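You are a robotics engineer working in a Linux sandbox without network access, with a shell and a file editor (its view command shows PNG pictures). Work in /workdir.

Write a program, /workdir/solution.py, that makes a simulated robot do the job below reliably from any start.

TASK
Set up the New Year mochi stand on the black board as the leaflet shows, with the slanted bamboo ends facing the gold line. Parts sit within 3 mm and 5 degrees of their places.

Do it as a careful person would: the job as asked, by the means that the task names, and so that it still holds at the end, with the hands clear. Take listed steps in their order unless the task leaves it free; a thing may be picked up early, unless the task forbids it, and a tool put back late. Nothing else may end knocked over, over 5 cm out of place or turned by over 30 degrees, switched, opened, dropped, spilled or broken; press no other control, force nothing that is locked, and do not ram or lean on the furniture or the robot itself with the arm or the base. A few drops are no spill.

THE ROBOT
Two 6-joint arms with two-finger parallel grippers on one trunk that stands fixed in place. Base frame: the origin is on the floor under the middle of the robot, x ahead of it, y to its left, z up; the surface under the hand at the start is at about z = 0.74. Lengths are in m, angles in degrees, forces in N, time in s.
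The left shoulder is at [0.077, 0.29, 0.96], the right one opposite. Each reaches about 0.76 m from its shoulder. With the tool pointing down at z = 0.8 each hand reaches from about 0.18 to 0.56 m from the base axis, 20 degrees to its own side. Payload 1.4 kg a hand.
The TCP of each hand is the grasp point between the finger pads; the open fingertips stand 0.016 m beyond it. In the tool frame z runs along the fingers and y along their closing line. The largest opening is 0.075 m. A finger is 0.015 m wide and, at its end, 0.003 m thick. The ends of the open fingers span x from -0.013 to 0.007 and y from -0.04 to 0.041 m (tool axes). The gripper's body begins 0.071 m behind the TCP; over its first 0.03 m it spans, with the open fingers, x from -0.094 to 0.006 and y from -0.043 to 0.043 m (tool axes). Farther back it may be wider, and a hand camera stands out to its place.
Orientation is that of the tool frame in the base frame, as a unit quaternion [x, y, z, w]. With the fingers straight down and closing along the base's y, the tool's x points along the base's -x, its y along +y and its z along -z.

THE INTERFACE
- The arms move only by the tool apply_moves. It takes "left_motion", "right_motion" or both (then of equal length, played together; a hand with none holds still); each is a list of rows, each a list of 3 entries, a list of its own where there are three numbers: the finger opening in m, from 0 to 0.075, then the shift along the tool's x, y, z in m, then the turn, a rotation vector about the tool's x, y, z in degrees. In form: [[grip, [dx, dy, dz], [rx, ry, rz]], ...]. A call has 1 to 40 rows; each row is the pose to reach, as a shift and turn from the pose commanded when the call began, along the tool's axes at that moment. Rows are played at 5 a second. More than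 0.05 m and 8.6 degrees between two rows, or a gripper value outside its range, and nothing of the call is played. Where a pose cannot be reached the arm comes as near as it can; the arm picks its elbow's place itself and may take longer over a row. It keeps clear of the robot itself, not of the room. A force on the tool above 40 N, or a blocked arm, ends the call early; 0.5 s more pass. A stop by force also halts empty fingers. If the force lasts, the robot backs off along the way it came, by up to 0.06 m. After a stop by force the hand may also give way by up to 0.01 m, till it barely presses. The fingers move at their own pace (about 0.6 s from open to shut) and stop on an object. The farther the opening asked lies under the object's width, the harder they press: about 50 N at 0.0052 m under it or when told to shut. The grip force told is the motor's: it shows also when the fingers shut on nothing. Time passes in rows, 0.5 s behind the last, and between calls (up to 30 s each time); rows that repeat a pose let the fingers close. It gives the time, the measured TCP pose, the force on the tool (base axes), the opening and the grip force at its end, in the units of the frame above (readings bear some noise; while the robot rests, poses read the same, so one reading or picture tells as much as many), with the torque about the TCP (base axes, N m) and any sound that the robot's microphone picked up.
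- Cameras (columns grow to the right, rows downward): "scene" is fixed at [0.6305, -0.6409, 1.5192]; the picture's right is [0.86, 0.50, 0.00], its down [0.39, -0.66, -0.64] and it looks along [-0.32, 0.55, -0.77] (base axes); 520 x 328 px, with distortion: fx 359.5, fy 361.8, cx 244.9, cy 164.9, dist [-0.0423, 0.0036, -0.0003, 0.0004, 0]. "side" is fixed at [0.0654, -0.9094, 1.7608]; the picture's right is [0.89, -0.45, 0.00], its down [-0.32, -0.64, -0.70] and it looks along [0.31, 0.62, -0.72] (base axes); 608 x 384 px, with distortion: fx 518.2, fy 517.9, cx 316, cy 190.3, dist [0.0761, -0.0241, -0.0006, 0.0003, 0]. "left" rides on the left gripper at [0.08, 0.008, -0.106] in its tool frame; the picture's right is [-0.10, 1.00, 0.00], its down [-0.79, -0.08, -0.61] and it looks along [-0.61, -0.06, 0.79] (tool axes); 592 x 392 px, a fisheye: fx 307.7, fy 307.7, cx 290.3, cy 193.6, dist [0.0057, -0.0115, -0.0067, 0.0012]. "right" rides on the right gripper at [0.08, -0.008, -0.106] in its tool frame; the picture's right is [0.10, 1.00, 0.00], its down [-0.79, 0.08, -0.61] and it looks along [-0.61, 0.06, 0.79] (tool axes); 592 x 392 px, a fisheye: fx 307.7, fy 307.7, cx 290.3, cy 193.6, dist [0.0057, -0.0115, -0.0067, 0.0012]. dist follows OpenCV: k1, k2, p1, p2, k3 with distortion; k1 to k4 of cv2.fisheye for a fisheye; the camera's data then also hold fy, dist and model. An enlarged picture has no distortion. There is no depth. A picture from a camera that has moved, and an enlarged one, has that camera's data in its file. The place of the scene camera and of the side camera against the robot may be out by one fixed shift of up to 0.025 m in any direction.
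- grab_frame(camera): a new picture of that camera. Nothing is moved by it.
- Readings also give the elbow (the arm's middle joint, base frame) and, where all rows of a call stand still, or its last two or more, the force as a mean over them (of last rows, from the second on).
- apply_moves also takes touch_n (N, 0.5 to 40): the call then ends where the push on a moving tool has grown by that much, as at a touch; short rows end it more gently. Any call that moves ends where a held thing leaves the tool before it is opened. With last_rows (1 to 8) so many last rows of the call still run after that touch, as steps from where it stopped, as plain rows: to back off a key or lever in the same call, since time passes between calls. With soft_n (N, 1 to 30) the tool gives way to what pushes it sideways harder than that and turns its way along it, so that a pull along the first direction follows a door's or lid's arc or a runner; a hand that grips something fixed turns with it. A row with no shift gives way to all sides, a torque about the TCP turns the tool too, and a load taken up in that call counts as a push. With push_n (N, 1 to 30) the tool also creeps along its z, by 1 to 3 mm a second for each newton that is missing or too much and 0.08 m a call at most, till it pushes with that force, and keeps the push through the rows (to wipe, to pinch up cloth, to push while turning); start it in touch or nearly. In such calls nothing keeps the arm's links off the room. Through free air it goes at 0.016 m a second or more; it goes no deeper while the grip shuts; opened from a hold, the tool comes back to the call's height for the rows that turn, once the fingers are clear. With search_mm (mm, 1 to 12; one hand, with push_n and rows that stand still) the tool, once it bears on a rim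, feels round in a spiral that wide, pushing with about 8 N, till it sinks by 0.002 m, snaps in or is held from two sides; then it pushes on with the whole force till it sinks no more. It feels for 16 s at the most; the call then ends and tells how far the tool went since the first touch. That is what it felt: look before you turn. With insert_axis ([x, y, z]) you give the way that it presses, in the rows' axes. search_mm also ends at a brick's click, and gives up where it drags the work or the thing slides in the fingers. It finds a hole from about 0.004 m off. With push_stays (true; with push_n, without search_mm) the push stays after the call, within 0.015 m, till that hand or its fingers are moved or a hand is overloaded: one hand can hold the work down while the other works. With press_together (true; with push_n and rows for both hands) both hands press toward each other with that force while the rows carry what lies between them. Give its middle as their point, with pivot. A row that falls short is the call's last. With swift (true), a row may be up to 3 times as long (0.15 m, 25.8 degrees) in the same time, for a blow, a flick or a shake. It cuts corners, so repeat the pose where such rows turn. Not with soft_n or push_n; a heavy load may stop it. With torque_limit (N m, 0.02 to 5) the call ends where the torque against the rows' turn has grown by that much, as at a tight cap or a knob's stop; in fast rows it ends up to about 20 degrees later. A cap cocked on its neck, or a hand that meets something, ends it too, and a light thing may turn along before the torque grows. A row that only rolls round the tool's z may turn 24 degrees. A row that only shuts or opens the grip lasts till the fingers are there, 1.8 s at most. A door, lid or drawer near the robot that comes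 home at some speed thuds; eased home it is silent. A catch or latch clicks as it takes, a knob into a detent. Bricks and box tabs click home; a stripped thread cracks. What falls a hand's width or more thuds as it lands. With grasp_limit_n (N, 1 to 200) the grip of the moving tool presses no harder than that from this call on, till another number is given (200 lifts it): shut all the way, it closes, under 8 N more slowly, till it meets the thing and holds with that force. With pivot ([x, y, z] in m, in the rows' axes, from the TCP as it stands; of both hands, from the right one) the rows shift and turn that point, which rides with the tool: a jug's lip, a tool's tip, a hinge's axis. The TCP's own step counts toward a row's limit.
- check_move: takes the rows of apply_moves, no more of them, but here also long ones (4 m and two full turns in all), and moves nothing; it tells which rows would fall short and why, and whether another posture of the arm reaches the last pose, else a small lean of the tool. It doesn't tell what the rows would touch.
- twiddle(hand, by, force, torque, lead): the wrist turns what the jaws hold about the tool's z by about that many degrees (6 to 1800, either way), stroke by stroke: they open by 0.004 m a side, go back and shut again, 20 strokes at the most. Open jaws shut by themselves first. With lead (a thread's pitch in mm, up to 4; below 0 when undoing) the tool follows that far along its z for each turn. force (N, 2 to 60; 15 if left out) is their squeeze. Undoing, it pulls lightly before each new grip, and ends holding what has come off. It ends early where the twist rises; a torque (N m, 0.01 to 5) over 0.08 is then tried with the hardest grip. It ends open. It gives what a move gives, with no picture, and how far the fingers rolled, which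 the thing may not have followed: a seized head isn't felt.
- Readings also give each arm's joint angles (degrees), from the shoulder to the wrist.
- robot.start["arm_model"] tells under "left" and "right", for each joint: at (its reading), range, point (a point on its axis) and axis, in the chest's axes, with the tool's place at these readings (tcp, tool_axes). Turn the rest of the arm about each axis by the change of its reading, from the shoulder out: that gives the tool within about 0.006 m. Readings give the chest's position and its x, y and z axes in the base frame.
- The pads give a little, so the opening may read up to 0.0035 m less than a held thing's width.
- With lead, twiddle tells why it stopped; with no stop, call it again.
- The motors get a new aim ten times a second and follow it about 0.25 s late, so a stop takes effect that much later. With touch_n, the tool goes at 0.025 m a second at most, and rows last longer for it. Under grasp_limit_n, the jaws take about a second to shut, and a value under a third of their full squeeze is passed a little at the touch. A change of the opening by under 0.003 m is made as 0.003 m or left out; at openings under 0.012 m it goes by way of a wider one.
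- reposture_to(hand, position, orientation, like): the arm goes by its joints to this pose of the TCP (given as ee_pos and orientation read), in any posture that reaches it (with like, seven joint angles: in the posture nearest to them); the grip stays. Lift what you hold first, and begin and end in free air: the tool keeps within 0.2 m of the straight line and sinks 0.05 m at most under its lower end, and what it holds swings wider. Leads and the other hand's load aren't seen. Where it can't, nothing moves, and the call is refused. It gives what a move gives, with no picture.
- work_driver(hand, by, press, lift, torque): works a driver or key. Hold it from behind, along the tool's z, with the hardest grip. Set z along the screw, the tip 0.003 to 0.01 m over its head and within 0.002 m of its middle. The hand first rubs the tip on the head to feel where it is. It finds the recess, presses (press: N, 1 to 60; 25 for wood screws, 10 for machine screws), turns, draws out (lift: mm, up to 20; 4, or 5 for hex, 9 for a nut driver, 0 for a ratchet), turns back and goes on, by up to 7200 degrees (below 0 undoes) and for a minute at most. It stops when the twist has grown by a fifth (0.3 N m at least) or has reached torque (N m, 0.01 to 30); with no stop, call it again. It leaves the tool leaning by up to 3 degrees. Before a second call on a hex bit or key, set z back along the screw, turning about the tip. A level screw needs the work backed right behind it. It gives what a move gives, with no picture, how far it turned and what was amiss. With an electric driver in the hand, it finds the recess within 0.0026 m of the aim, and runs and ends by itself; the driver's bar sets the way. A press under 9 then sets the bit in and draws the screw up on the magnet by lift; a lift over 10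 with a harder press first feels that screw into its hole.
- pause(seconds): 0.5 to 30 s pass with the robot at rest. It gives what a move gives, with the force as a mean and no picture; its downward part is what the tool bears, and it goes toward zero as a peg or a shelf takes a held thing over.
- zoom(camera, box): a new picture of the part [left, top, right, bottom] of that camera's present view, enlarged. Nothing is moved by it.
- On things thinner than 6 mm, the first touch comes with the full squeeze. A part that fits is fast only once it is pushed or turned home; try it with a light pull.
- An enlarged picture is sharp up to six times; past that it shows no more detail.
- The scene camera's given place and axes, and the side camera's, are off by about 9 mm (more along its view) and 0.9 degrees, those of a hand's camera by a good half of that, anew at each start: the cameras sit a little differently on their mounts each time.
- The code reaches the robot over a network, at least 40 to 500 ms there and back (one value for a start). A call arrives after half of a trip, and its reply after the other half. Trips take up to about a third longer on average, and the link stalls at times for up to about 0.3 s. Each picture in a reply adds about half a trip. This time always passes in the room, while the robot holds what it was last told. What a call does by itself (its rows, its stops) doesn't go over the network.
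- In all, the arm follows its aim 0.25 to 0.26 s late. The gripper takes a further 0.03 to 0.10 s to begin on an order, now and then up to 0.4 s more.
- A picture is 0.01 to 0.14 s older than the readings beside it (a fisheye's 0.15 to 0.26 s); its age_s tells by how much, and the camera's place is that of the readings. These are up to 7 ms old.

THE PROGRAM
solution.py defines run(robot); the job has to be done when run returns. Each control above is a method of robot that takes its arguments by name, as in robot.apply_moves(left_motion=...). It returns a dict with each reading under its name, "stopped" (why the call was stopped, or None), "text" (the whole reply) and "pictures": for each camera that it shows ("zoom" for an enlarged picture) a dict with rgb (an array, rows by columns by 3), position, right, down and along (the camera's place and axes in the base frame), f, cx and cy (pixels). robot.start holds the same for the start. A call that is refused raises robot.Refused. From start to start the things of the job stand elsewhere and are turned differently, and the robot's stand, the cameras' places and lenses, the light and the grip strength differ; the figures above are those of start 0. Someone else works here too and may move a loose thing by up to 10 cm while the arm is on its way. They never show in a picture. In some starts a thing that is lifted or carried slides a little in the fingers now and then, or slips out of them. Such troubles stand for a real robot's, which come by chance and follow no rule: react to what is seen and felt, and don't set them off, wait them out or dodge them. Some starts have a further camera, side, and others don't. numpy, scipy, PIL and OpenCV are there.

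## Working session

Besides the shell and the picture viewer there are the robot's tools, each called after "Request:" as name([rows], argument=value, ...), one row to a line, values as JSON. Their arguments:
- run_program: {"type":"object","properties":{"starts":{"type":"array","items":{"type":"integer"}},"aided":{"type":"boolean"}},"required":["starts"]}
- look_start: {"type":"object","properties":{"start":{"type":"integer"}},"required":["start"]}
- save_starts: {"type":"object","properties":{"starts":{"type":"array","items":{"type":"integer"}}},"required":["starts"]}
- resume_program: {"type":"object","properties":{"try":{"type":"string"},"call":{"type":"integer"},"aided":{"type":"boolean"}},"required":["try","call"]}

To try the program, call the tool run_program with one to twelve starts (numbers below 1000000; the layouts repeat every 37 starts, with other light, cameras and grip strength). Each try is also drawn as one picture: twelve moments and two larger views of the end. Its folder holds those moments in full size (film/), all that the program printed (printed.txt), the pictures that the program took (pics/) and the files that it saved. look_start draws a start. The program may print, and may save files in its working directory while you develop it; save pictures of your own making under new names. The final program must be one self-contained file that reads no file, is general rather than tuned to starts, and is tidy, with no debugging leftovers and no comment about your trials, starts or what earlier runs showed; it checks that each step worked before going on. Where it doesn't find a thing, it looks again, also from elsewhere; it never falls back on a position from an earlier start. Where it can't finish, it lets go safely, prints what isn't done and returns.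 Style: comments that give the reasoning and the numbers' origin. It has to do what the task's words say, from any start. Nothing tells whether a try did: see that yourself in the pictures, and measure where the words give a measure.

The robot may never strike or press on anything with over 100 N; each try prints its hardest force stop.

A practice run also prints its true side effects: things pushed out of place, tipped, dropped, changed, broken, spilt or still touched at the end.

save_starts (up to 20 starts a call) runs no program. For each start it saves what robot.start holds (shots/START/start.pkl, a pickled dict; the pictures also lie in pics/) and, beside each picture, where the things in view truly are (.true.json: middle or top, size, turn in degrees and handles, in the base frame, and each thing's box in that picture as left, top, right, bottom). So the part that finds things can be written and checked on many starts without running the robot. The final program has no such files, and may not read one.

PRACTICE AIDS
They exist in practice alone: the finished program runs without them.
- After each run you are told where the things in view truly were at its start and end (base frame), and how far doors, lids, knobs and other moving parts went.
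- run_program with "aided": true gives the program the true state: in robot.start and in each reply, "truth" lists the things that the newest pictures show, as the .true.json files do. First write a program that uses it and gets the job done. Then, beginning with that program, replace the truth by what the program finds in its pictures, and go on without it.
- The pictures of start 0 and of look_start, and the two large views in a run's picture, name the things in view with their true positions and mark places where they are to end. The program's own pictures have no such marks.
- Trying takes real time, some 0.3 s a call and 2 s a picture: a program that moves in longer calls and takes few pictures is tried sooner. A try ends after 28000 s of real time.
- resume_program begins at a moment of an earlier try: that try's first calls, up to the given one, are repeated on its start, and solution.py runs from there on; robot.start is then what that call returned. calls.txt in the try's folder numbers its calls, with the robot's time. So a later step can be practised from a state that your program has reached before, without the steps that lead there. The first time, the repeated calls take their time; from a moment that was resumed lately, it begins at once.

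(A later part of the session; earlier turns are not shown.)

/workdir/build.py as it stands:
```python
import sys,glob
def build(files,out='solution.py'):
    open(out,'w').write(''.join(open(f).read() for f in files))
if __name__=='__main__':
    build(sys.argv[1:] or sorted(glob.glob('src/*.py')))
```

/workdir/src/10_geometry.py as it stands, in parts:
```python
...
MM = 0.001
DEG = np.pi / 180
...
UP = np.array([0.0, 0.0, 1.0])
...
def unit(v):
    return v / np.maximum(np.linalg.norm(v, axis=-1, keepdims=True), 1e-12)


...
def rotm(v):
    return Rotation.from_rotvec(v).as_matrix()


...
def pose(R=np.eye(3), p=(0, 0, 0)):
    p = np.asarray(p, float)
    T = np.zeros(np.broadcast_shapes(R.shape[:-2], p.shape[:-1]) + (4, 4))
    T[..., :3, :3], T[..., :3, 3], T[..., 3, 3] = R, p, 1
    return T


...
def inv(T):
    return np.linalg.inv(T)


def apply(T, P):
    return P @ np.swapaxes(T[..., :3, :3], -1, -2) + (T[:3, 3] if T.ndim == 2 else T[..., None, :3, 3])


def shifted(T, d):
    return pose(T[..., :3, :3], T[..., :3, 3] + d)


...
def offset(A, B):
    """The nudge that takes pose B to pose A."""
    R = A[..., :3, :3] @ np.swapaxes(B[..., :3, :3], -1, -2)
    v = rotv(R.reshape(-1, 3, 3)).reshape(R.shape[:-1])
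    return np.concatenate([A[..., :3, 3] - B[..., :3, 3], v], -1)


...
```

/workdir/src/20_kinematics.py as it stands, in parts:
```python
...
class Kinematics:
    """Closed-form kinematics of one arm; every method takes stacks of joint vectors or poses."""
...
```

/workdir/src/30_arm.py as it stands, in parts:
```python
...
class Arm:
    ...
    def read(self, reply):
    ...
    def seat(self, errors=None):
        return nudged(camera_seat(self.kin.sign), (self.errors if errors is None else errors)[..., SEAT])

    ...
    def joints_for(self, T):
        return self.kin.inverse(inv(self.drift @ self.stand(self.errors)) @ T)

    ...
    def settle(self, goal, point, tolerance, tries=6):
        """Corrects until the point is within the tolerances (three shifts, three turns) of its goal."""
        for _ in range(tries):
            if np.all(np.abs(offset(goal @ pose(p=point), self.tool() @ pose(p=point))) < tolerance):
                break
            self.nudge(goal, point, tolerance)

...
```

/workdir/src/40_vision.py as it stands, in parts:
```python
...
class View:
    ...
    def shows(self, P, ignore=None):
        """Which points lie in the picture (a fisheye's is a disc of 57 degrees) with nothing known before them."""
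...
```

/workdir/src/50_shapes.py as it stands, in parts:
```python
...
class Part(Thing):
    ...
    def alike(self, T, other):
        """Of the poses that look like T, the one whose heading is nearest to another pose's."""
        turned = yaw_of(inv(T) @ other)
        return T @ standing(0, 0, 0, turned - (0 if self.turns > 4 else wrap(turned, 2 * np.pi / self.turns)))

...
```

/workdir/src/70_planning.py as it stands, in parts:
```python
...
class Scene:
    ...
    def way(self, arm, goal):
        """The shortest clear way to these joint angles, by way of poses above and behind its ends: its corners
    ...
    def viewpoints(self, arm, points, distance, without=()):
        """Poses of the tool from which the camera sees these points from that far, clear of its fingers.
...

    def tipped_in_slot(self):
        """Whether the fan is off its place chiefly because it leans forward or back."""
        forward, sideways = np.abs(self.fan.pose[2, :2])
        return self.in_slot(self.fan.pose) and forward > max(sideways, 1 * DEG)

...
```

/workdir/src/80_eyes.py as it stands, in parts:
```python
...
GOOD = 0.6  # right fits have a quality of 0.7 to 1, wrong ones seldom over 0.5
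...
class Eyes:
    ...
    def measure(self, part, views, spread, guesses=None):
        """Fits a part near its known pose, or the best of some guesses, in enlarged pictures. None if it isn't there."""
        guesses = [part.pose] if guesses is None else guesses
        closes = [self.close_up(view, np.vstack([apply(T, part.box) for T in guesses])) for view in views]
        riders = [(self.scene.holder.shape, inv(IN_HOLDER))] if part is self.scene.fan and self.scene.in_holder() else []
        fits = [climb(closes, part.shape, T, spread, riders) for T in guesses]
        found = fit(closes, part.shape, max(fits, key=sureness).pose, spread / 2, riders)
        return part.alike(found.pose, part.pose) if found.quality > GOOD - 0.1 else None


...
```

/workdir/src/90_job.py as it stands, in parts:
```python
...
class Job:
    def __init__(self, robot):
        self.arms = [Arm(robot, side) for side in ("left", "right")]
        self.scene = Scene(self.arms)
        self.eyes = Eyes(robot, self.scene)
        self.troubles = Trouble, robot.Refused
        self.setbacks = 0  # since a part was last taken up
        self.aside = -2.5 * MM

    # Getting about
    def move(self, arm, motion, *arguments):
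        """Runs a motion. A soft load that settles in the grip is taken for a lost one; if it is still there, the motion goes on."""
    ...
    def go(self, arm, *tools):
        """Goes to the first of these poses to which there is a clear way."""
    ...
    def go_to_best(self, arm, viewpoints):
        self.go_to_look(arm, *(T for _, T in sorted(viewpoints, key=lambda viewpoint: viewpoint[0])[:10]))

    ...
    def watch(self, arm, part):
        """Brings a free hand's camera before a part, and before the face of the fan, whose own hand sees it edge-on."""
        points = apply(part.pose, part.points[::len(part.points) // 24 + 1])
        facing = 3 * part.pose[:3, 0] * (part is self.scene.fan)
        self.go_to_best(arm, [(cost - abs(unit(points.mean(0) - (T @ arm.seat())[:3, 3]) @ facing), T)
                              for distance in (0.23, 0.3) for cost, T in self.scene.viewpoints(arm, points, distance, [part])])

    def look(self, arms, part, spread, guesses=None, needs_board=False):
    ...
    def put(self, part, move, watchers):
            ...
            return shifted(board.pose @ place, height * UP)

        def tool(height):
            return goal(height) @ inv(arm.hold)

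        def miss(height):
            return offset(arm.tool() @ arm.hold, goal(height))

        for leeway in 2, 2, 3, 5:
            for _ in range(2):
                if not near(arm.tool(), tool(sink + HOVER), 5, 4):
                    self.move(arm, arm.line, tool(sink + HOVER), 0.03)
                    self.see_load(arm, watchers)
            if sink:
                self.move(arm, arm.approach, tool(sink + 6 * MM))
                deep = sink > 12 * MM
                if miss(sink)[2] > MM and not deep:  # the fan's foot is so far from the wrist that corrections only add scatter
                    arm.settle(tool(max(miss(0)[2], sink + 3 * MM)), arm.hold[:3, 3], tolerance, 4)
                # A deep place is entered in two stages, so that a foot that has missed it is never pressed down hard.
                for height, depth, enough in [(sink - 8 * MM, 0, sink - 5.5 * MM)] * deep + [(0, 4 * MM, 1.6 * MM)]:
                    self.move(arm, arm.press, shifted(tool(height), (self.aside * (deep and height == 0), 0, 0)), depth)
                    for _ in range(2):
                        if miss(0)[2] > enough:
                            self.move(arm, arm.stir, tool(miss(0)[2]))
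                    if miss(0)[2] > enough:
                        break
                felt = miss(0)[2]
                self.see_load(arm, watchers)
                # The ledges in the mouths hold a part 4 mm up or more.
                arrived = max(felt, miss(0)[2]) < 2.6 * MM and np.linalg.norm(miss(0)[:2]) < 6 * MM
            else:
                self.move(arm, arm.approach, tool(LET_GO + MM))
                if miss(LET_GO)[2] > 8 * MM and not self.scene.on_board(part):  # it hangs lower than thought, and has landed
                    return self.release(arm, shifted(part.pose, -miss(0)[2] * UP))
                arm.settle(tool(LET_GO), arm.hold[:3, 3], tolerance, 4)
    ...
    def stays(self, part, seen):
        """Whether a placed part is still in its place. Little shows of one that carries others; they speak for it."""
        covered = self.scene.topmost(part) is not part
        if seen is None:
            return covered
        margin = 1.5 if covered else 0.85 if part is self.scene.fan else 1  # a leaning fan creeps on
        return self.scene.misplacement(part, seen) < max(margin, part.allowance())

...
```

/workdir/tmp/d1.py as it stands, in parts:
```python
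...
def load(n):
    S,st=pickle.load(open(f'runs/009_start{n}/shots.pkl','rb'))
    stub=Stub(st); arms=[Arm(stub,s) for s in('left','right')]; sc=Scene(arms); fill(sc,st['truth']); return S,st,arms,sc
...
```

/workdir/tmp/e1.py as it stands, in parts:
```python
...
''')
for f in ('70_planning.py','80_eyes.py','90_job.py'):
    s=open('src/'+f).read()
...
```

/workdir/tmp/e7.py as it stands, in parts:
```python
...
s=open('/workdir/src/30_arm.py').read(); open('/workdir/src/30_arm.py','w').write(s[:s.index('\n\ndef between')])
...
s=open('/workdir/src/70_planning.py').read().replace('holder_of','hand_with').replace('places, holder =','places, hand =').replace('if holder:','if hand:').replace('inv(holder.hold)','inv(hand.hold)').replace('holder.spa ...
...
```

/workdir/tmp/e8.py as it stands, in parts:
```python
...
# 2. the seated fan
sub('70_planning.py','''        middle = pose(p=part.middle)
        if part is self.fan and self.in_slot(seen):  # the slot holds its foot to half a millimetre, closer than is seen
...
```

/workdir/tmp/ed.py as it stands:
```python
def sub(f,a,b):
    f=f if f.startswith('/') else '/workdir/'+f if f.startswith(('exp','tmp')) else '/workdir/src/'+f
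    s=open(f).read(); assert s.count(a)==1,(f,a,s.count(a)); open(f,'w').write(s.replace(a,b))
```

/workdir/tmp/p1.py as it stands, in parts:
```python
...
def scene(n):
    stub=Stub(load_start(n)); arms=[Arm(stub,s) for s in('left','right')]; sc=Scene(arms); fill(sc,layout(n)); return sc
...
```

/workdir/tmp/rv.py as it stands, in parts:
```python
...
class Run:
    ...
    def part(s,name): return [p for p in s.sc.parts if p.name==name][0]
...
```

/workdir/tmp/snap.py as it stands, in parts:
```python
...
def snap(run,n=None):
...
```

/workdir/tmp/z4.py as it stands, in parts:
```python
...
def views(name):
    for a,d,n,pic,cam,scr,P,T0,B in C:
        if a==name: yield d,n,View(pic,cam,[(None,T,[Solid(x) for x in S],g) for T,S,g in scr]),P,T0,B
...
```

```bash
cd /workdir && ls -la exp/ && cat exp/x6.py exp/x7.py | cut -c1-220; for b in bak/src_ctx{8,9,10,11,12}; do echo $b; grep -A12 "def release" $b/90_job.py | cut -c1-160; done
```

```text
total 112
drwxr-xr-x  2 agent agent 4096 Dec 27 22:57 .
drwxr-xr-x 10 agent agent 4096 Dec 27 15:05 ..
-rw-r--r--  1 agent agent 4926 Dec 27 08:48 base.py
-rw-r--r--  1 agent agent  397 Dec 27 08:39 e1.py
-rw-r--r--  1 agent agent  803 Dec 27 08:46 e2.py
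-rw-r--r--  1 agent agent 1477 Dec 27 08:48 e3.py
-rw-r--r--  1 agent agent 3959 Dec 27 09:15 e4.py
-rw-r--r--  1 agent agent 2219 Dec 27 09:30 e5.py
-rw-r--r--  1 agent agent 1272 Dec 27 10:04 e6.py
-rw-r--r--  1 agent agent  599 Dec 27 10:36 g1.py
-rw-r--r--  1 agent agent 1320 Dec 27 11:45 g5.py
-rw-r--r--  1 agent agent 7818 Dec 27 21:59 hook.py
-rw-r--r--  1 agent agent  538 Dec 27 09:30 log.py
-rw-r--r--  1 agent agent 1459 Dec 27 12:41 model.py
-rw-r--r--  1 agent agent 1662 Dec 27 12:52 probe.py
-rw-r--r--  1 agent agent 6601 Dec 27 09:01 vis.py
-rw-r--r--  1 agent agent 1108 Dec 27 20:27 x1.py
-rw-r--r--  1 agent agent 1955 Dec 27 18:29 x2.py
-rw-r--r--  1 agent agent 1587 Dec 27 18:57 x3.py
-rw-r--r--  1 agent agent 1513 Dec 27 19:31 x4.py
-rw-r--r--  1 agent agent 1896 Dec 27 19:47 x5.py
-rw-r--r--  1 agent agent 1829 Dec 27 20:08 x6.py
-rw-r--r--  1 agent agent 1492 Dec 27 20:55 x7.py
-rw-r--r--  1 agent agent 1667 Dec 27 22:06 x8.py
-rw-r--r--  1 agent agent 1330 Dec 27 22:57 x9.py

def _work(job):
    sc=job.scene; job.survey(); R=_L['r']
    S=_STRAT(job)
    gap,share=[(4,.85),(4,.85),(14,.85),(14,.87),(4,.87),(4,.83)][S]
    for part,N in (sc.parts[3],60),(sc.parts[2],60):
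        sc.due=lambda:part
        ok=False
        for _ in range(3):
            try:
                if part.lost: job.find_again(part)
                move=sc.plan(part,False); arm=move.arm; job.park(arm.other)
                ok=job.close_in(part,move,_>0)
                if ok: break
            except job.troubles as t:
                with contextlib.suppress(*job.troubles): job.recover(t)
        if not ok: _log('skip'); continue
        arm.settle(shifted(part.pose@move.grip,2.5*MM*UP),FINGERTIPS,tolerances(2,2,1,4),3)
        def call(g,rows,**k):
            t=R.t; arm.grip=g; arm.play([arm.aim]*rows,**k); out.append('%.1f/%.1f(%.1f)'%(arm.width/MM,arm.squeeze,R.t-t))
        w=w0=move.width; est=[w]*3
        for i in range(N):
            V='FGH'[i%3]; out=[]
            call(w+14*MM,1)
            if V!='G': call(w+5*MM,1,grasp_limit_n=3)
            out=[]
            call(0,1,grasp_limit_n=2.3 if V=='H' else 3); call(0,2,grasp_limit_n=1); call(0,2)
            _log('CYC',V,part.name[0],'%.1f'%(w/MM),' '.join(out))
            if arm.width<.4*w0: break
            est.append(arm.width+min(arm.squeeze,4)*1.5*MM+max(arm.squeeze-4,0)*MM+3.3*MM); w=min(w0,np.median(est[-5:]))
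        arm.set_grip(opening_for(w)); job.back_off(arm,part)
    return ['experiment %d'%S]
Job.work=_work
def _STRAT(job):
    x=job.scene.parts[0].pose[0,3]-job.scene.board.pose[0,3], job.scene.parts[0].pose[1,3]-job.scene.board.pose[1,3]
    table={0:(.035,.333),1:(-.123,-.025),3:(-.053,.422),7:(-.004,.39),10:(-.067,.234),11:(-.131,.404)}
    return int(np.argmin([np.hypot(x[0]-a,x[1]-b) for a,b in table.values()]))

def _work(job):
    sc=job.scene; job.survey(); sc.due=lambda:sc.fan; fan=sc.fan
    def attempt(f):
        try: f()
        except job.troubles as t:
            with contextlib.suppress(*job.troubles): job.recover(t)
    def cycle():
        held=sc.hand_with(fan)
        if fan.lost and fan.pose is not None and not held: job.find_again(fan)
        if fan.pose is None: return
        job.deliver(fan,sc.plan(fan,True) if held else job.take(fan,True),True)
    def spoil(way):
        _log('NOTE spoil'); move=sc.steadying(); arm=move.arm; job.park(arm.other)
        if job.close_in(fan,move,True):
            T=arm.tool(); U=sc.board.pose@fan.places[0]@move.grip
            arm.line(shifted(U,(way*0.0135,0,0)),0.01); arm.line(shifted(U,(way*0.005,0,0)),0.01); job.back_off(arm,fan)
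        job.watch(arm.other,fan); job.check(fan,job.arms)
    for i in range(4):
        attempt(cycle)
        if fan.pose is None: break
        if sc.in_slot():
            if abs(fan.pose[2,0])<1.2*DEG: attempt(lambda:spoil((-1)**i))
            attempt(job.steady_fan)
    return ['experiment']
Job.work=_work
_wrap(Arm,'line',after=lambda r,s,T,v:v==0.005 and _log('  step',_at(),_v6(offset(s.tool(),T))))
_wrap(Job,'note',after=lambda r,s,p,T:p is s.scene.fan and s.scene.in_slot() and _log('  LEAN %.1f %.1f'%(-T[2,0]/DEG,T[2,1]/DEG),[(t['tilt'],np.round((np.array(t['centre'])[:2]-_L['B'][:2,3])/MM-(66,0)).tolist()) for t 
bak/src_ctx8
    def release(self, arm, T=None):
        """The fan balances on a foot 4 mm thick, so it comes to rest between the fingers before they open wide."""
        part, arm.load = arm.load, None
        part.pose, part.shape = part.pose if T is None else T, part.free_shape
        if part is self.scene.fan:
            arm.set_grip(arm.span + CAGE, 6)
        arm.set_grip(opening_for(arm.span))
        self.back_off(arm, part)

    def steady_fan(self):
        """Tipped by over 1.3 degrees, the fan falls against the side of its slot. Nearly shut fingers stand it up again."""
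        fan, move = self.scene.fan, self.scene.steadying()
        arm = move.arm
bak/src_ctx9
    def release(self, arm, T=None):
        """The fan balances on a foot 4 mm thick, so it comes to rest between the fingers before they open wide."""
        part, arm.load = arm.load, None
        part.pose, part.shape = part.pose if T is None else T, part.free_shape
        if part is self.scene.fan:
            arm.set_grip(arm.span + CAGE, 6)
        arm.set_grip(opening_for(arm.span))
        self.back_off(arm, part)

    def steady_fan(self):
        """Tipped by over 1.3 degrees, the fan falls against the side of its slot. Nearly shut fingers stand it up again."""
        fan, move = self.scene.fan, self.scene.steadying()
        arm = move.arm
bak/src_ctx10
    def release(self, arm, T=None):
        part, arm.load = arm.load, None
        part.pose, part.shape = part.pose if T is None else T, part.free_shape
        if part.sink:
            arm.relax()
        if part is self.scene.fan and self.scene.in_slot():
            self.stand_fan_up(arm, inv(arm.hold), arm.span)
        arm.set_grip(opening_for(arm.span))
        self.back_off(arm, part)

    def stand_fan_up(self, arm, grip, width):
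        """With its foot at the back of the slot, the fan falls forward by 3 degrees. So between nearly shut fingers it is
        tipped back by 2 degrees, which levers the foot to the front wall, and then brought upright against that wall."""
bak/src_ctx11
    def release(self, arm, T=None):
        part, arm.load = arm.load, None
        part.pose, part.shape = part.pose if T is None else T, part.free_shape
        if part.sink:
            arm.relax()
        if part is self.scene.fan and self.scene.in_slot():
            self.stand_fan_up(arm, inv(arm.hold), arm.span)
        arm.set_grip(opening_for(arm.span), grasp_limit_n=50)
        self.back_off(arm, part)

    def stand_fan_up(self, arm, grip, width):
        """With its foot at the back of the slot, the fan falls forward by 3 degrees. So between nearly shut fingers it is
        tipped back by 2 degrees, which levers the foot to the front wall, and then brought upright against that wall."""
bak/src_ctx12
    def release(self, arm, T=None):
        part, arm.load = arm.load, None
        part.pose, part.shape = part.pose if T is None else T, part.free_shape
        if part.sink:
            arm.relax()
        arm.set_grip(opening_for(arm.span), grasp_limit_n=50)
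        self.back_off(arm, part)

    def steady_fan(self):
        """The slot lets the fan lean forward or back by 3 degrees, which takes its middle 4 mm off; within a degree of
        upright it stands on its foot. A finger pushes it there in short steps, with a look before each."""
        fan, move = self.scene.fan, self.scene.steadying()
        arm, side = move.arm, np.sign(fan.pose[2, 0])
```

```bash
cd /workdir && for d in runs/036_*; do echo $d; awk '/SEATED/{s=$0; k=1} k==1&&/^  grip/{g=$4; k=2} k==2&&/measure fan/{t=$4} k==2&&/LEAN/{a=$2" "$3; k=3; next} k==3&&/measure fan/{t2=$4} k==3&&/LEAN/{print "  ",g,t,a,"->",t2,$2,$3; k=0}' $d/log.txt; done
```

```text
runs/036_start75
   23.0 t169 -0.1 0.7 -> t181 -0.0 0.9
   23.0 t244 0.4 -0.0 -> t258 0.4 -0.1
   23.0 t314 -1.2 -1.5 -> t330 -1.8 -1.4
   23.0 t393 -0.0 3.2 -> t407 -0.1 3.4
   23.0 t475 -1.5 -0.0 -> t491 -1.8 0.1
   23.0 t548 0.8 -0.1 -> t560 0.9 0.3
   23.0 t621 -0.1 -0.0 -> t633 -0.2 0.4
   23.0 t703 -3.1 -0.1 -> t715 -3.2 0.1
runs/036_start80
   30.0 t106 -3.0 -0.0 -> t121 -3.2 0.1
   23.0 t178 -0.1 -0.4 -> t192 0.1 -0.6
   30.0 t243 3.3 -0.1 -> t252 3.3 0.0
   30.0 t310 3.3 -0.1 -> t318 3.3 -0.1
   30.0 t412 0.8 -0.1 -> t421 0.9 -0.0
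   30.0 t472 -3.1 -0.1 -> t480 -2.9 -0.2
   23.0 t591 -0.8 -0.0 -> t602 -0.6 0.1
   30.0 t649 -0.1 3.0 -> t660 -0.1 3.3
runs/036_start85
   23.0 t130 3.0 0.2 -> t139 3.0 0.2
   23.0 t233 -1.0 0.1 -> t245 -1.1 0.1
   23.0 t293 1.0 0.0 -> t300 0.9 0.1
   23.0 t348 -1.4 0.1 -> t356 -1.5 0.1
   23.0 t403 -0.3 -0.2 -> t415 -2.2 -0.2
   23.0 t467 0.1 0.6 -> t478 -0.1 0.7
   23.0 t525 -0.9 0.2 -> t533 -0.9 0.2
   23.0 t575 -3.2 0.2 -> t583 -3.0 -0.0
runs/036_start87
   30.0 t121 0.0 0.0 -> t131 0.0 -0.1
   23.0 t185 0.3 -0.1 -> t195 0.1 0.2
   23.0 t247 -2.6 -0.2 -> t257 -3.2 -0.1
   23.0 t357 -2.2 -0.0 -> t367 -2.5 -0.0
   23.0 t460 -0.4 0.1 -> t474 -0.5 0.2
   23.0 t531 -0.7 0.2 -> t544 -0.9 0.1
   23.0 t600 0.2 0.2 -> t614 0.1 0.2
   23.0 t666 -1.5 0.2 -> t680 -1.8 0.3
   23.0 t735 -2.7 -0.1 -> t744 -2.6 0.0
runs/036_start89
   30.0 t111 -3.1 -0.1 -> t204 0.3 0.6
   30.0 t214 -3.2 0.1 -> t227 -3.0 0.2
   30.0 t360 0.1 -2.8 -> t373 0.2 -2.7
runs/036_start93
   30.0 t96 -0.2 0.1 -> t108 0.1 -0.2
   23.0 t152 -0.0 0.0 -> t166 -0.4 0.1
   23.0 t214 -0.0 -0.1 -> t222 -0.1 0.0
   23.0 t268 -3.0 -0.1 -> t277 -3.0 -0.2
   23.0 t322 -1.4 0.6 -> t344 -3.1 0.1
   23.0 t415 -1.2 0.0 -> t423 -1.4 0.1
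   23.0 t466 0.1 0.1 -> t475 0.1 -0.1
   23.0 t519 0.2 -0.2 -> t526 0.2 -0.4
```

```bash
cd /workdir && grep -n -B12 -A8 "SEATED" runs/036_start75/log.txt | awk '/^--/{k++} k==4' | cut -c1-170; python3 - <<'EOF'
import re
txt=open('runs/036_start75/calls_text.txt').read().split('--- ')[1:]
for n in range(171,181):
    t=txt[n-1]; h=t.split('\n')[0][:110]
    g=lambda k:(re.search('left_'+k+r': (.*)',t) or [0,''])[1]
    print(h,g('ee_pos'),g('orientation'),g('contact_force'),g('gripper_width'))
EOF
```

```text
--
165-  board True q0.97 n126 seen [-0.2 -0.6 -0.3 | 0.0 0.1 -0.0] drift [-0.7 -0.0 0.8 | -0.1 -0.2 -0.0]
166-  measure fan @203 t442 q0.83 n243 [3.3 -0.8 -1.2 | -0.3 -0.5 0.0] est-truth 3.7 0.2 z0.8 yaw 0.6 lean 0.9/0
167-  approach @204 t448 [-2.4 0.5 -6.6 | -0.1 0.7 0.3]
168-  over [-4.1 0.2 16.3 | -0.1 0.7 0.3]
169-  press @205 t451 [4.1 0.1 12.8 | -0.1 -0.6 -0.3]
170-  stir @206 t456 [3.2 -0.5 8.1 | -0.3 -0.9 -0.0]
171-  press @207 t460 [3.3 -0.6 2.2 | -0.2 -1.1 -0.5]
172-  stir @208 t465 [3.4 -0.1 -0.8 | 0.0 -0.8 -0.1]
173-  board True q0.79 n310 seen [0.0 -0.0 0.0 | -0.0 0.0 -0.0] drift [-0.4 0.6 0.5 | 0.3 0.1 0.1]
174-  board True q0.97 n127 seen [0.2 0.3 0.3 | 0.1 0.0 0.1] drift [-0.9 -0.3 0.5 | -0.3 -0.2 -0.2]
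175-  measure fan @212 t465 q0.89 n328 [-3.0 0.9 1.6 | 0.1 0.3 0.1] est-truth -0.1 0.8 z1.1 yaw 0.1 lean 0.5/1
176-  LEAN -0.5 0.2 [(1, [-1.0, 0.0])]
177:  SEATED [-0.4 1.1 0.3 | 0.2 -0.5 0.1]
178-  grip @214 t472 23.0 -> 23.0 mm 0.0 N
179-  board False q0.00 n0 seen [0.0 0.0 0.0 | 0.0 0.0 0.0] drift [-0.4 0.6 0.5 | 0.3 0.1 0.1]
180-  board True q0.97 n129 seen [-0.0 0.0 0.0 | -0.0 -0.0 -0.1] drift [-0.9 -0.3 0.5 | -0.2 -0.2 -0.1]
181-  measure fan @218 t475 q0.90 n299 [0.1 1.1 -0.2 | -0.0 -1.5 0.0] est-truth -0.0 1.1 z0.6 yaw 0.0 lean 1.5/2
182-  LEAN -1.5 -0.0 [(2, [-2.0, 0.0])]
183-  MISPLACED fan 0.71
184-  RELEASE A2.5
185-PLAN fan @218 t475 left cost 1.3 55/18  > 54/17 goal [66.0, 0.0, -16.0] 
171 apply_moves left_motion=12 rows, last [0.0, -0.0389, 0.0131, 0.031, -3.4769, -0.2038, -5.8963] [0.5667, 0.0795, 0.8799] [-0.638, 0.642, -0.309, -0.292] [-1.6, -0.7, 3.2] 0.0022
172 grab_frame camera=left    
173 grab_frame camera=right    
174 zoom camera=left box=[145, 0, 424, 279]    
175 zoom camera=right box=[191, 0, 388, 197]    
176 apply_moves left_motion=3 rows, last [0.0, 0.0326, -0.0033, -0.0141, 1.8962, 2.9638, 4.8148] [0.5662, 0.0774, 0.8818] [-0.635, 0.644, -0.31, -0.293] [4.1, -0.2, 0.2] 0.0022
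177 apply_moves left_motion=2 rows, last [0.023, 0.0, 0.0, 0.0, 0.0, 0.0, 0.0] grasp_limit_n=50 [0.5661, 0.0773, 0.8815] [-0.635, 0.644, -0.31, -0.293] [-0.8, 0.1, -0.1] 0.023
178 apply_moves left_motion=11 rows, last [0.023, 0.0483, -0.0042, -0.0832, 1.7782, 1.7367, 2.1949] [0.5674, 0.108, 0.9497] [-0.632, 0.646, -0.316, -0.289] [0.8, -1.1, -2.2] 0.023
179 grab_frame camera=left    
180 grab_frame camera=right    
```

```bash
cd /workdir && cat > tmp/h10.py <<'EOF'
# aims against positions through a stretch of calls
import sys,pickle,glob,numpy as np
exec(''.join(open(f).read() for f in sorted(glob.glob('src/*.py'))))
np.set_printoptions(precision=2,suppress=True,linewidth=200)
d=sys.argv[1]; a,b=map(int,sys.argv[2:4])
V,start=pickle.load(open(d+'/views.pkl','rb')); M=pickle.load(open(d+'/moves.pkl','rb'))
K={s:Kinematics(start,s) for s in('left','right')}
f=lambda v:'%5.1f %5.1f %5.1f | %4.1f %4.1f %4.1f'%(*(v[:3]*1e3),*(v[3:]/DEG))
for m in M:
    if a<=m['n']<=b:
        F=K[m['side']].forward
        print(m['n']+1,m['by'],len(m['path']),'q',m['q1']/DEG,'goal-at0',(m['path'][-1]-m['at0'])/DEG,'\n      aim-q',(m['aim1']-m['q1'])/DEG,f(offset(F(m['aim1']),F(m['q1']))),'way',m['way1'])
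EOF
python3 tmp/h10.py runs/036_start75 166 172; sed -n 128,146p runs/036_start75/log.txt | cut -c1-150
```

```text
168 approach 9 q [  7.58  60.13  53.71  55.79  40.25 101.4 ] goal-at0 [-0.12  0.81  1.96 -2.57 -0.46 -0.45] 
      aim-q [-0.59  1.93 -0.05  0.07 -1.41 -0.84]  -1.4   3.8 -13.2 | -1.1  1.5 -0.2 way [-1.  1.  1. -1. -1. -1.]
169 press 11 q [  7.5   60.8   54.07  54.97  40.81 101.28] goal-at0 [-0.14  1.16  0.81 -1.61  0.2  -0.04] 
      aim-q [-0.65  2.34  0.61 -1.11  1.35 -0.72]   0.2   7.8 -26.8 |  1.6  1.1  0.4 way [-1.  1.  1. -1.  1. -1.]
170 stir 21 q [  7.81  61.21  53.73  55.12  41.81 101.07] goal-at0 [-0.06  0.55  0.08  0.31  0.85  0.07] 
      aim-q [-0.86 -2.52  1.23 -0.63  1.47 -0.52]   4.1   9.5  13.1 |  1.2 -2.5  0.8 way [-1. -1.  1. -1.  1. -1.]
171 press 9 q [  7.28  61.07  57.09  51.59  40.48 101.61] goal-at0 [-0.35 -0.05  3.03 -3.01 -0.68  0.34] 
      aim-q [-0.6   2.07  0.62  1.04  2.26  0.75]  -4.3   9.3 -27.8 |  2.7  4.0  1.4 way [-1.  1.  1.  1.  1.  1.]
  board True q0.84 n487 seen [-0.0 0.0 -0.0 | -0.0 -0.0 0.0] drift [-0.0 0.2 0.1 | -0.0 0.0 -0.0]
  board True q0.98 n130 seen [1.3 0.5 0.4 | -0.0 0.2 -0.1] drift [-1.3 -0.5 -0.4 | 0.0 -0.2 0.1]
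  measure fan @162 t357 q0.66 n390 [-0.4 0.1 1.3 | -0.5 0.1 0.2] est-truth -1.1 0.4 z1.7 yaw 0.4 lean 0.2/0
  board True q0.82 n428 seen [-0.0 0.0 -0.0 | -0.0 0.0 0.0] drift [-0.0 -0.2 0.1 | -0.0 0.0 -0.0]
  board True q0.99 n147 seen [0.0 -0.3 -0.2 | -0.1 0.1 0.1] drift [-1.4 -0.2 -0.2 | 0.1 -0.3 -0.0]
  measure fan @167 t363 q0.64 n394 [0.3 -0.0 0.4 | 0.1 -0.1 -0.0] est-truth -0.4 0.9 z1.8 yaw 0.2 lean 0.4/1
  approach @168 t370 [-0.7 -1.5 -0.0 | -0.2 -0.3 -0.1]
  over [0.0 -2.1 23.1 | -0.2 -0.3 -0.2]
  press @169 t374 [0.4 0.2 14.8 | 0.2 -0.2 -0.1]
  stir @170 t379 [-1.1 1.1 6.5 | 1.3 0.0 -0.4]
  press @171 t383 [-0.6 0.9 0.8 | -0.2 -0.3 0.2]
  board True q0.87 n424 seen [0.4 -0.1 -0.2 | -0.0 -0.1 0.0] drift [-0.3 -0.1 0.3 | 0.0 0.1 -0.0]
  board True q0.99 n168 seen [0.1 -0.0 0.3 | 0.1 -0.0 0.0] drift [-1.4 -0.3 -0.5 | 0.1 -0.3 -0.1]
  measure fan @175 t383 q0.75 n370 [0.0 -0.3 -0.9 | -0.1 -0.0 0.1] est-truth -0.2 0.1 z0.8 yaw 0.3 lean 0.4/0
  LEAN -0.2 -0.3 [(0, [-1.0, 1.0])]
  SEATED [-1.0 0.8 -0.0 | -0.3 -0.2 0.3]
  grip @177 t390 23.0 -> 23.0 mm 0.1 N
  board True q0.81 n508 seen [0.0 -0.0 -0.0 | -0.0 0.1 -0.0] drift [0.2 -0.2 0.2 | 0.0 -0.0 -0.0]
  board True q0.99 n181 seen [0.1 -0.2 -0.2 | -0.0 0.1 0.0] drift [-1.6 -0.1 -0.3 | 0.1 -0.3 -0.1]
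```

```bash
cd /workdir && grep -l snaps.pkl tmp/*.py | head; cat $(grep -l snaps.pkl tmp/*.py | head -1) | head -30; sed -n 1,30p src/10_geometry.py; grep -n "class Trouble" -A22 src/*.py | cut -d- -f3- | head -40
```

```text
tmp/o3.py
tmp/snap.py
from rv import *
R=Run('022_start5'); v=R.view(149); p=R.part('orange'); last=apply(p.pose,p.middle) if p.pose is not None else None
print([ (t['name'],t['centre'],t.get('tilt'),t['yaw']) for t in R.by[149]['truth'] if 'orange' in t['name']])
print(sorted(R.by)[-5:], last)
p0=R.by[140]['poses'][7]; print(p0[:3,3])
S=pickle.load(open('/workdir/runs/022_start5/snaps.pkl','rb')); s=[s for s in S if s['n']==146][0]; T=s['things'][7]['pose']; last=apply(T,p.middle); print(last)
p.pose=None; p.lost=True
v=R.eyes.update([v])[0]
for g in R.eyes.leads(p,v,last):
    lean,pivot=7,pose(p=apply(g[0],p.patch.height*MM*UP))
    fits=[fit([v],p.shape,T,spread_about(T,pivot,(6,6,1.5),(lean,lean,12))) for T in g]
    f=max(fits,key=sureness); f=fit([v],p.shape,f.pose,spread_about(f.pose,pivot,(4,4,1),(3.5,3.5,8)))
    if f.quality>.4: print(g[0][:3,3],'lean0 %.0f'%(lean_of(g[0])/DEG),len(g),'-> q%.2f n%d s%.2f'%(f.quality,f.count,f.share),apply(f.pose,p.middle),'%.0f'%(lean_of(f.pose)/DEG))
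cv2.imwrite('tmp/a.png',cv2.resize(v.rgb[...,::-1],None,fx=1.6,fy=1.6))
import collections
import contextlib
import itertools

import cv2
import numpy as np
from scipy.spatial import ConvexHull
from scipy.spatial.transform import Rotation

MM = 0.001
DEG = np.pi / 180
TABLE_Z = 0.74
UP = np.array([0.0, 0.0, 1.0])
FAR = 0.04  # distances beyond this don't matter


class Trouble(Exception):
    """A step did not work; the text says what was seen or felt."""


class NoGrip(Trouble):
    """Every grip is out of reach, or something is in its way."""


class Lost(Trouble):
    """A part has to be looked for."""

    def __init__(self, part, how):
        super().__init__(f"the {part.name} {how}")
        self.part = part
src/10_geometry.py:17:class Trouble(Exception):
    """A step did not work; the text says what was seen or felt."""


class NoGrip(Trouble):
    """Every grip is out of reach, or something is in its way."""


class Lost(Trouble):
    """A part has to be looked for."""

    def __init__(self, part, how):
        super().__init__(f"the {part.name} {how}")
        self.part = part


# ---------------------------------------------------------------- poses and solids

def unit(v):
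    return v / np.maximum(np.linalg.norm(v, axis=-1, keepdims=True), 1e-12)


def wrap(angle, period=2 * np.pi):
```

```bash
cd /workdir && cat tmp/snap.py; export PYTHONPATH=$PYTHONPATH:/workdir/tmp; python3 - <<'EOF'
import pickle
S=pickle.load(open('runs/036_start89/snaps.pkl','rb')); print([s['n'] for s in S])
EOF
sed -n '/PLAN fan @48\|PLAN fan @4/,/STEADIED/p' runs/036_start89/log.txt | grep -v "board " | sed -n '14,40p' | cut -c1-160
```

```text
from p1 import *
def snap(run,n=None):
    S=pickle.load(open(f'/workdir/runs/{run}/snaps.pkl','rb')); S=S[-1] if n is None else [s for s in S if s['n']==n][0]
    st=pickle.load(open(f'/workdir/runs/{run}/views.pkl','rb'))[1]
    job=Job(Stub(st)); sc=job.scene
    for a,d in zip(job.arms,S['arms']):
        a.__dict__.update(d); a.load=None if d['load'] is None else sc.parts[d['load']]
    for t,d in zip((sc.board,sc.leaflet,sc.holder,*sc.parts),S['things']): t.__dict__.update(d)
    return job
[20, 29, 59, 72, 83, 112, 139, 152, 181, 193, 193, 194, 195, 195, 196, 197, 197, 198, 199, 199, 200, 201, 201, 202, 203, 203]
```

```bash
cd /workdir && export PYTHONPATH=$PYTHONPATH:/workdir/tmp; cat > tmp/h11.py <<'EOF'
from snap import *
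np.set_printoptions(precision=3,suppress=True,linewidth=200)
job=snap('036_start89',193); sc=job.scene; L,R=job.arms; fan=sc.fan
print(R.tool()[:3,3],R.tool()[:3,2],L.tool()[:3,3])
points=apply(fan.pose,fan.points[::len(fan.points)//24+1])
for d in .23,.3,.38:
    vp=sc.viewpoints(L,points,d,[fan]); print(d,len(vp),[(round(c,1),sc.way(L,L.joints_for(T)) is not None) for c,T in sorted(vp,key=lambda v:v[0])[:6]])
EOF
python3 tmp/h11.py; grep -n "STEADY\|NOTE steady" runs/036_start89/log.txt; sed -n '/NOTE steady/,/PLAN/p' runs/036_start89/log.txt | head -12 | cut -c1-160
```

```text
[ 0.614 -0.101  0.854] [ 0.858 -0.012 -0.513] [0.218 0.52  0.992]
0.23 0 []
0.3 0 []
0.38 5 [(np.float64(0.6), True), (np.float64(1.3), True), (np.float64(1.4), True), (np.float64(1.9), True), (np.float64(2.5), True)]
39:NOTE steady
88:NOTE steady
NOTE steady
  board False q0.00 n0 seen [0.0 0.0 0.0 | 0.0 0.0 0.0] drift [0.0 0.0 0.0 | 0.0 0.0 0.0]
  measure fan @56 t121 q0.69 n241 [-7.3 -0.1 -1.7 | 0.1 1.3 -0.3] est-truth -4.6 -0.6 z-1.1 yaw -0.4 lean 1.8/3
  approach @57 t127 [0.9 -0.3 -1.1 | 0.2 -0.1 0.6]
  board True q0.69 n249 seen [0.1 -0.0 0.0 | 0.0 -0.0 -0.0] drift [-0.1 0.3 -1.7 | 0.0 0.1 -0.0]
  measure fan @59 t127 q0.95 n274 [6.7 -0.3 -0.1 | 0.0 -1.2 0.3] est-truth 0.5 -0.9 z-1.1 yaw -0.0 lean 2.9/3
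  watch @60 t134 right face 0.91
  grip @61 t135 10.0 -> 10.4 mm 0.0 N
  board True q0.67 n278 seen [-0.1 -0.2 -0.0 | -0.0 0.0 0.0] drift [0.1 0.4 -1.7 | 0.0 0.0 -0.0]
  board True q0.99 n372 seen [-0.5 -0.9 -0.0 | -0.1 0.4 -0.2] drift [0.0 0.2 -0.3 | 0.1 -0.2 0.1]
  measure fan @66 t138 q0.73 n453 [0.8 0.7 1.3 | -0.1 1.6 0.4] est-truth -1.5 0.3 z0.3 yaw 0.0 lean 0.2/3
  grip @67 t143 17.0 -> 17.2 mm 0.1 N
```

```bash
cd /workdir && sed -n '30,62p' runs/036_start89/log.txt | cut -c1-170
```

```text
  measure fan @46 t101 q0.98 n171 [0.3 0.1 0.4 | 0.1 -0.3 -0.2] est-truth 1.0 0.8 z0.8 yaw 0.1 lean 0.2/0
  LEAN -0.1 0.2 [(0, [-1.0, -1.0])]
  SEATED [-0.1 0.6 1.0 | 0.2 -0.1 0.1]
  grip @48 t106 30.0 -> 30.0 mm 0.0 N
  board False q0.00 n0 seen [0.0 0.0 0.0 | 0.0 0.0 0.0] drift [-0.1 0.1 0.1 | -0.0 0.1 0.1]
  board True q0.95 n303 seen [0.3 -0.0 0.3 | 0.0 0.0 -0.0] drift [-0.3 -0.4 -0.2 | 0.1 -0.1 -0.0]
  measure fan @52 t111 q0.99 n298 [0.9 0.0 -0.1 | -0.2 -3.1 -0.0] est-truth 0.9 -0.3 z0.7 yaw -0.1 lean 3.1/3
  LEAN -3.1 -0.1 [(3, [-4.0, 0.0])]
  MISPLACED fan 1.44
NOTE steady
  board False q0.00 n0 seen [0.0 0.0 0.0 | 0.0 0.0 0.0] drift [0.0 0.0 0.0 | 0.0 0.0 0.0]
  measure fan @56 t121 q0.69 n241 [-7.3 -0.1 -1.7 | 0.1 1.3 -0.3] est-truth -4.6 -0.6 z-1.1 yaw -0.4 lean 1.8/3
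  approach @57 t127 [0.9 -0.3 -1.1 | 0.2 -0.1 0.6]
  board True q0.69 n249 seen [0.1 -0.0 0.0 | 0.0 -0.0 -0.0] drift [-0.1 0.3 -1.7 | 0.0 0.1 -0.0]
  measure fan @59 t127 q0.95 n274 [6.7 -0.3 -0.1 | 0.0 -1.2 0.3] est-truth 0.5 -0.9 z-1.1 yaw -0.0 lean 2.9/3
  watch @60 t134 right face 0.91
  grip @61 t135 10.0 -> 10.4 mm 0.0 N
  board True q0.67 n278 seen [-0.1 -0.2 -0.0 | -0.0 0.0 0.0] drift [0.1 0.4 -1.7 | 0.0 0.0 -0.0]
  board True q0.99 n372 seen [-0.5 -0.9 -0.0 | -0.1 0.4 -0.2] drift [0.0 0.2 -0.3 | 0.1 -0.2 0.1]
  measure fan @66 t138 q0.73 n453 [0.8 0.7 1.3 | -0.1 1.6 0.4] est-truth -1.5 0.3 z0.3 yaw 0.0 lean 0.2/3
  grip @67 t143 17.0 -> 17.2 mm 0.1 N
  board False q0.00 n0 seen [0.0 0.0 0.0 | 0.0 0.0 0.0] drift [0.1 0.4 -1.7 | 0.0 0.0 -0.0]
  board True q0.98 n384 seen [0.2 0.1 0.2 | -0.1 0.1 -0.0] drift [-0.2 0.0 -0.4 | 0.1 -0.2 0.1]
  measure fan @72 t148 q0.93 n301 [1.1 0.1 -0.1 | 0.1 -0.4 -0.2] est-truth -0.9 0.2 z0.2 yaw -0.2 lean 0.5/3
  MISPLACED fan 1.65
  STEADIED -0.5
  RELEASE A2.5
PLAN fan @72 t148 left cost 2.3 70/39  > 70/36 goal [66.0, 0.0, -16.0] 
  board False q0.00 n0 seen [0.0 0.0 0.0 | 0.0 0.0 0.0] drift [0.0 0.0 0.0 | 0.0 0.0 0.0]
  measure fan @76 t161 q0.96 n249 [0.6 0.5 0.5 | -0.1 -0.1 -0.1] est-truth -0.4 0.8 z0.7 yaw -0.3 lean 0.6/3
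  approach @77 t168 [-0.6 -0.4 -1.2 | -0.3 -0.0 -0.4]
  board True q0.85 n252 seen [1.3 0.4 1.2 | -0.1 -0.0 0.0] drift [-0.2 -0.1 -0.3 | -0.0 0.0 -0.0]
  measure fan @79 t168 q0.93 n136 [0.4 -0.7 -0.2 | 0.2 -0.2 -0.3] est-truth -0.3 -0.1 z0.6 yaw -0.5 lean 0.8/3
```

```bash
cd /workdir && export PYTHONPATH=$PYTHONPATH:/workdir/tmp && grep -n "FAN_HUB =" -B2 -A2 src/50_shapes.py && grep -n "def near" -A6 src/10_geometry.py && cat > tmp/e21.py <<'EOF'
from ed import sub
sub('90_job.py','''        self.aside = -2.5 * MM
''','')
sub('90_job.py','''                deep = sink > 12 * MM
                if miss(sink)[2] > MM and not deep:  # the fan's foot is so far from the wrist that corrections only add scatter
                    arm.settle(tool(max(miss(0)[2], sink + 3 * MM)), arm.hold[:3, 3], tolerance, 4)
                # A deep place is entered in two stages, so that a foot that has missed it is never pressed down hard.
                for height, depth, enough in [(sink - 8 * MM, 0, sink - 5.5 * MM)] * deep + [(0, 4 * MM, 1.6 * MM)]:
                    self.move(arm, arm.press, shifted(tool(height), (self.aside * (deep and height == 0), 0, 0)), depth)
                    for _ in range(2):
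                        if miss(0)[2] > enough:
                            self.move(arm, arm.stir, tool(miss(0)[2]))
                    if miss(0)[2] > enough:
                        break
''','''                if part is not self.scene.fan:
                    if miss(sink)[2] > MM:
                        arm.settle(tool(max(miss(0)[2], sink + 3 * MM)), arm.hold[:3, 3], tolerance, 4)
                    press_in(tool(0), 4 * MM, 1.6 * MM)
                # The fan's foot is so far from the wrist that corrections only add scatter. It enters without force, in case
                # it has missed, and goes home along the slot's far wall, which keeps it from falling that way when let go.
                elif press_in(tool(sink - 8 * MM), 0, sink - 5.5 * MM):
                    press_in(shifted(tool(0), (3 * MM, 0, 0)), 4 * MM, 1.6 * MM)
''')
sub('90_job.py','''        for leeway in 2, 2, 3, 5:
''','''        def press_in(T, depth, enough):
            self.move(arm, arm.press, T, depth)
            for _ in range(2):
                if miss(0)[2] > enough:
                    self.move(arm, arm.stir, tool(miss(0)[2]))
            return miss(0)[2] <= enough

        for leeway in 2, 2, 3, 5:
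''')
sub('90_job.py','''        self.go_to_best(arm, [(cost - abs(unit(points.mean(0) - (T @ arm.seat())[:3, 3]) @ facing), T)
                              for distance in (0.23, 0.3) for cost, T in self.scene.viewpoints(arm, points, distance, [part])])
''','''        self.go_to_best(arm, [(cost + handicap - abs(unit(points.mean(0) - (T @ arm.seat())[:3, 3]) @ facing), T)
                              for distance, handicap in ((0.23, 0), (0.3, 0), (0.38, 3))
                              for cost, T in self.scene.viewpoints(arm, points, distance, [part])])
''')
sub('90_job.py','''0.85 if part is self.scene.fan''','''0.75 if part is self.scene.fan''')
sub('70_planning.py','''    def tipped_in_slot(self):
''','''    def footed(self, T):
        """Of the fan it is chiefly the leaf that shows. Where a fit has the foot at the depth of the slot but over
        a millimetre beside it, the lean is what is wrong: this pose has the leaf where it was, and the foot in the slot."""
        miss = (self.board.pose @ self.fan.places[0] - T)[:3, 3]
        if abs(miss[2]) > 3 * MM or np.linalg.norm(miss) > 6 * MM:
            return T
        leaf = pose(p=apply(T, LEAF_HEIGHT * UP))
        return leaf @ pose(rotm(np.cross(miss - np.clip(miss, -MM, MM), UP) / LEAF_HEIGHT)) @ inv(leaf) @ T

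    def tipped_in_slot(self):
''')
sub('80_eyes.py','''        return part.alike(found.pose, part.pose) if found.quality > GOOD - 0.1 else None
''','''        if found.quality <= GOOD - 0.1:
            return None
        return self.scene.footed(found.pose) if part is self.scene.fan else part.alike(found.pose, part.pose)
''')
EOF
python3 tmp/e21.py
```

```text
90-
91-
92:FAN_HUB = np.array([0, 0, 108.3])
93-
94-
106:def near(A, B, mm, degrees):
107-    d = offset(A, B)
108-    return np.linalg.norm(d[:3]) < mm * MM and np.linalg.norm(d[3:]) < degrees * DEG
109-
110-
111-class Solid:
112-    """A convex body, kept as its bounding planes, for lines of sight and for clearance."""
```

```bash
cd /workdir && export PYTHONPATH=$PYTHONPATH:/workdir/tmp && python3 - <<'EOF'
from ed import sub
sub('50_shapes.py','''FAN_HUB = np.array([0, 0, 108.3])
''','''FAN_HUB = np.array([0, 0, 108.3])
LEAF_HEIGHT = 135 * MM  # of the leaf's middle over the fan's foot
''')
EOF
python3 build.py src/*.py exp/hook.py && (for n in 0 6 11; do timeout 200 python3 tmp/sim.py $n | tail -1; done)
```

```text
0 0 7s/215s pedl 0.3 | disr 0.1 | larr 0.7 | smar 0.5 | orar 0.8 | fanr 0.3 | face 0.76 | posl 1.3 | posr 0.5 OK
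6 0 10s/267s pedl 2.2 | disl 0.1 | larr 0.8 | smar 0.6 | orar 0.6 | fanHr 3.0 | face 0.24 | fanl 0.4 | face 0.82 | pos*r 1.8 | posr 0.6 | posl 0.7 OK
11 0 9s/267s pedl 0.3 | disl 0.1 | larr 0.8 | smar 0.6 | orar 0.7 | fanHr 2.8 | face 0.65 | fanl 0.4 | tight | face 0.90 | posl 0.5 | pos*r 1.8 | posr 0.5 OK
```

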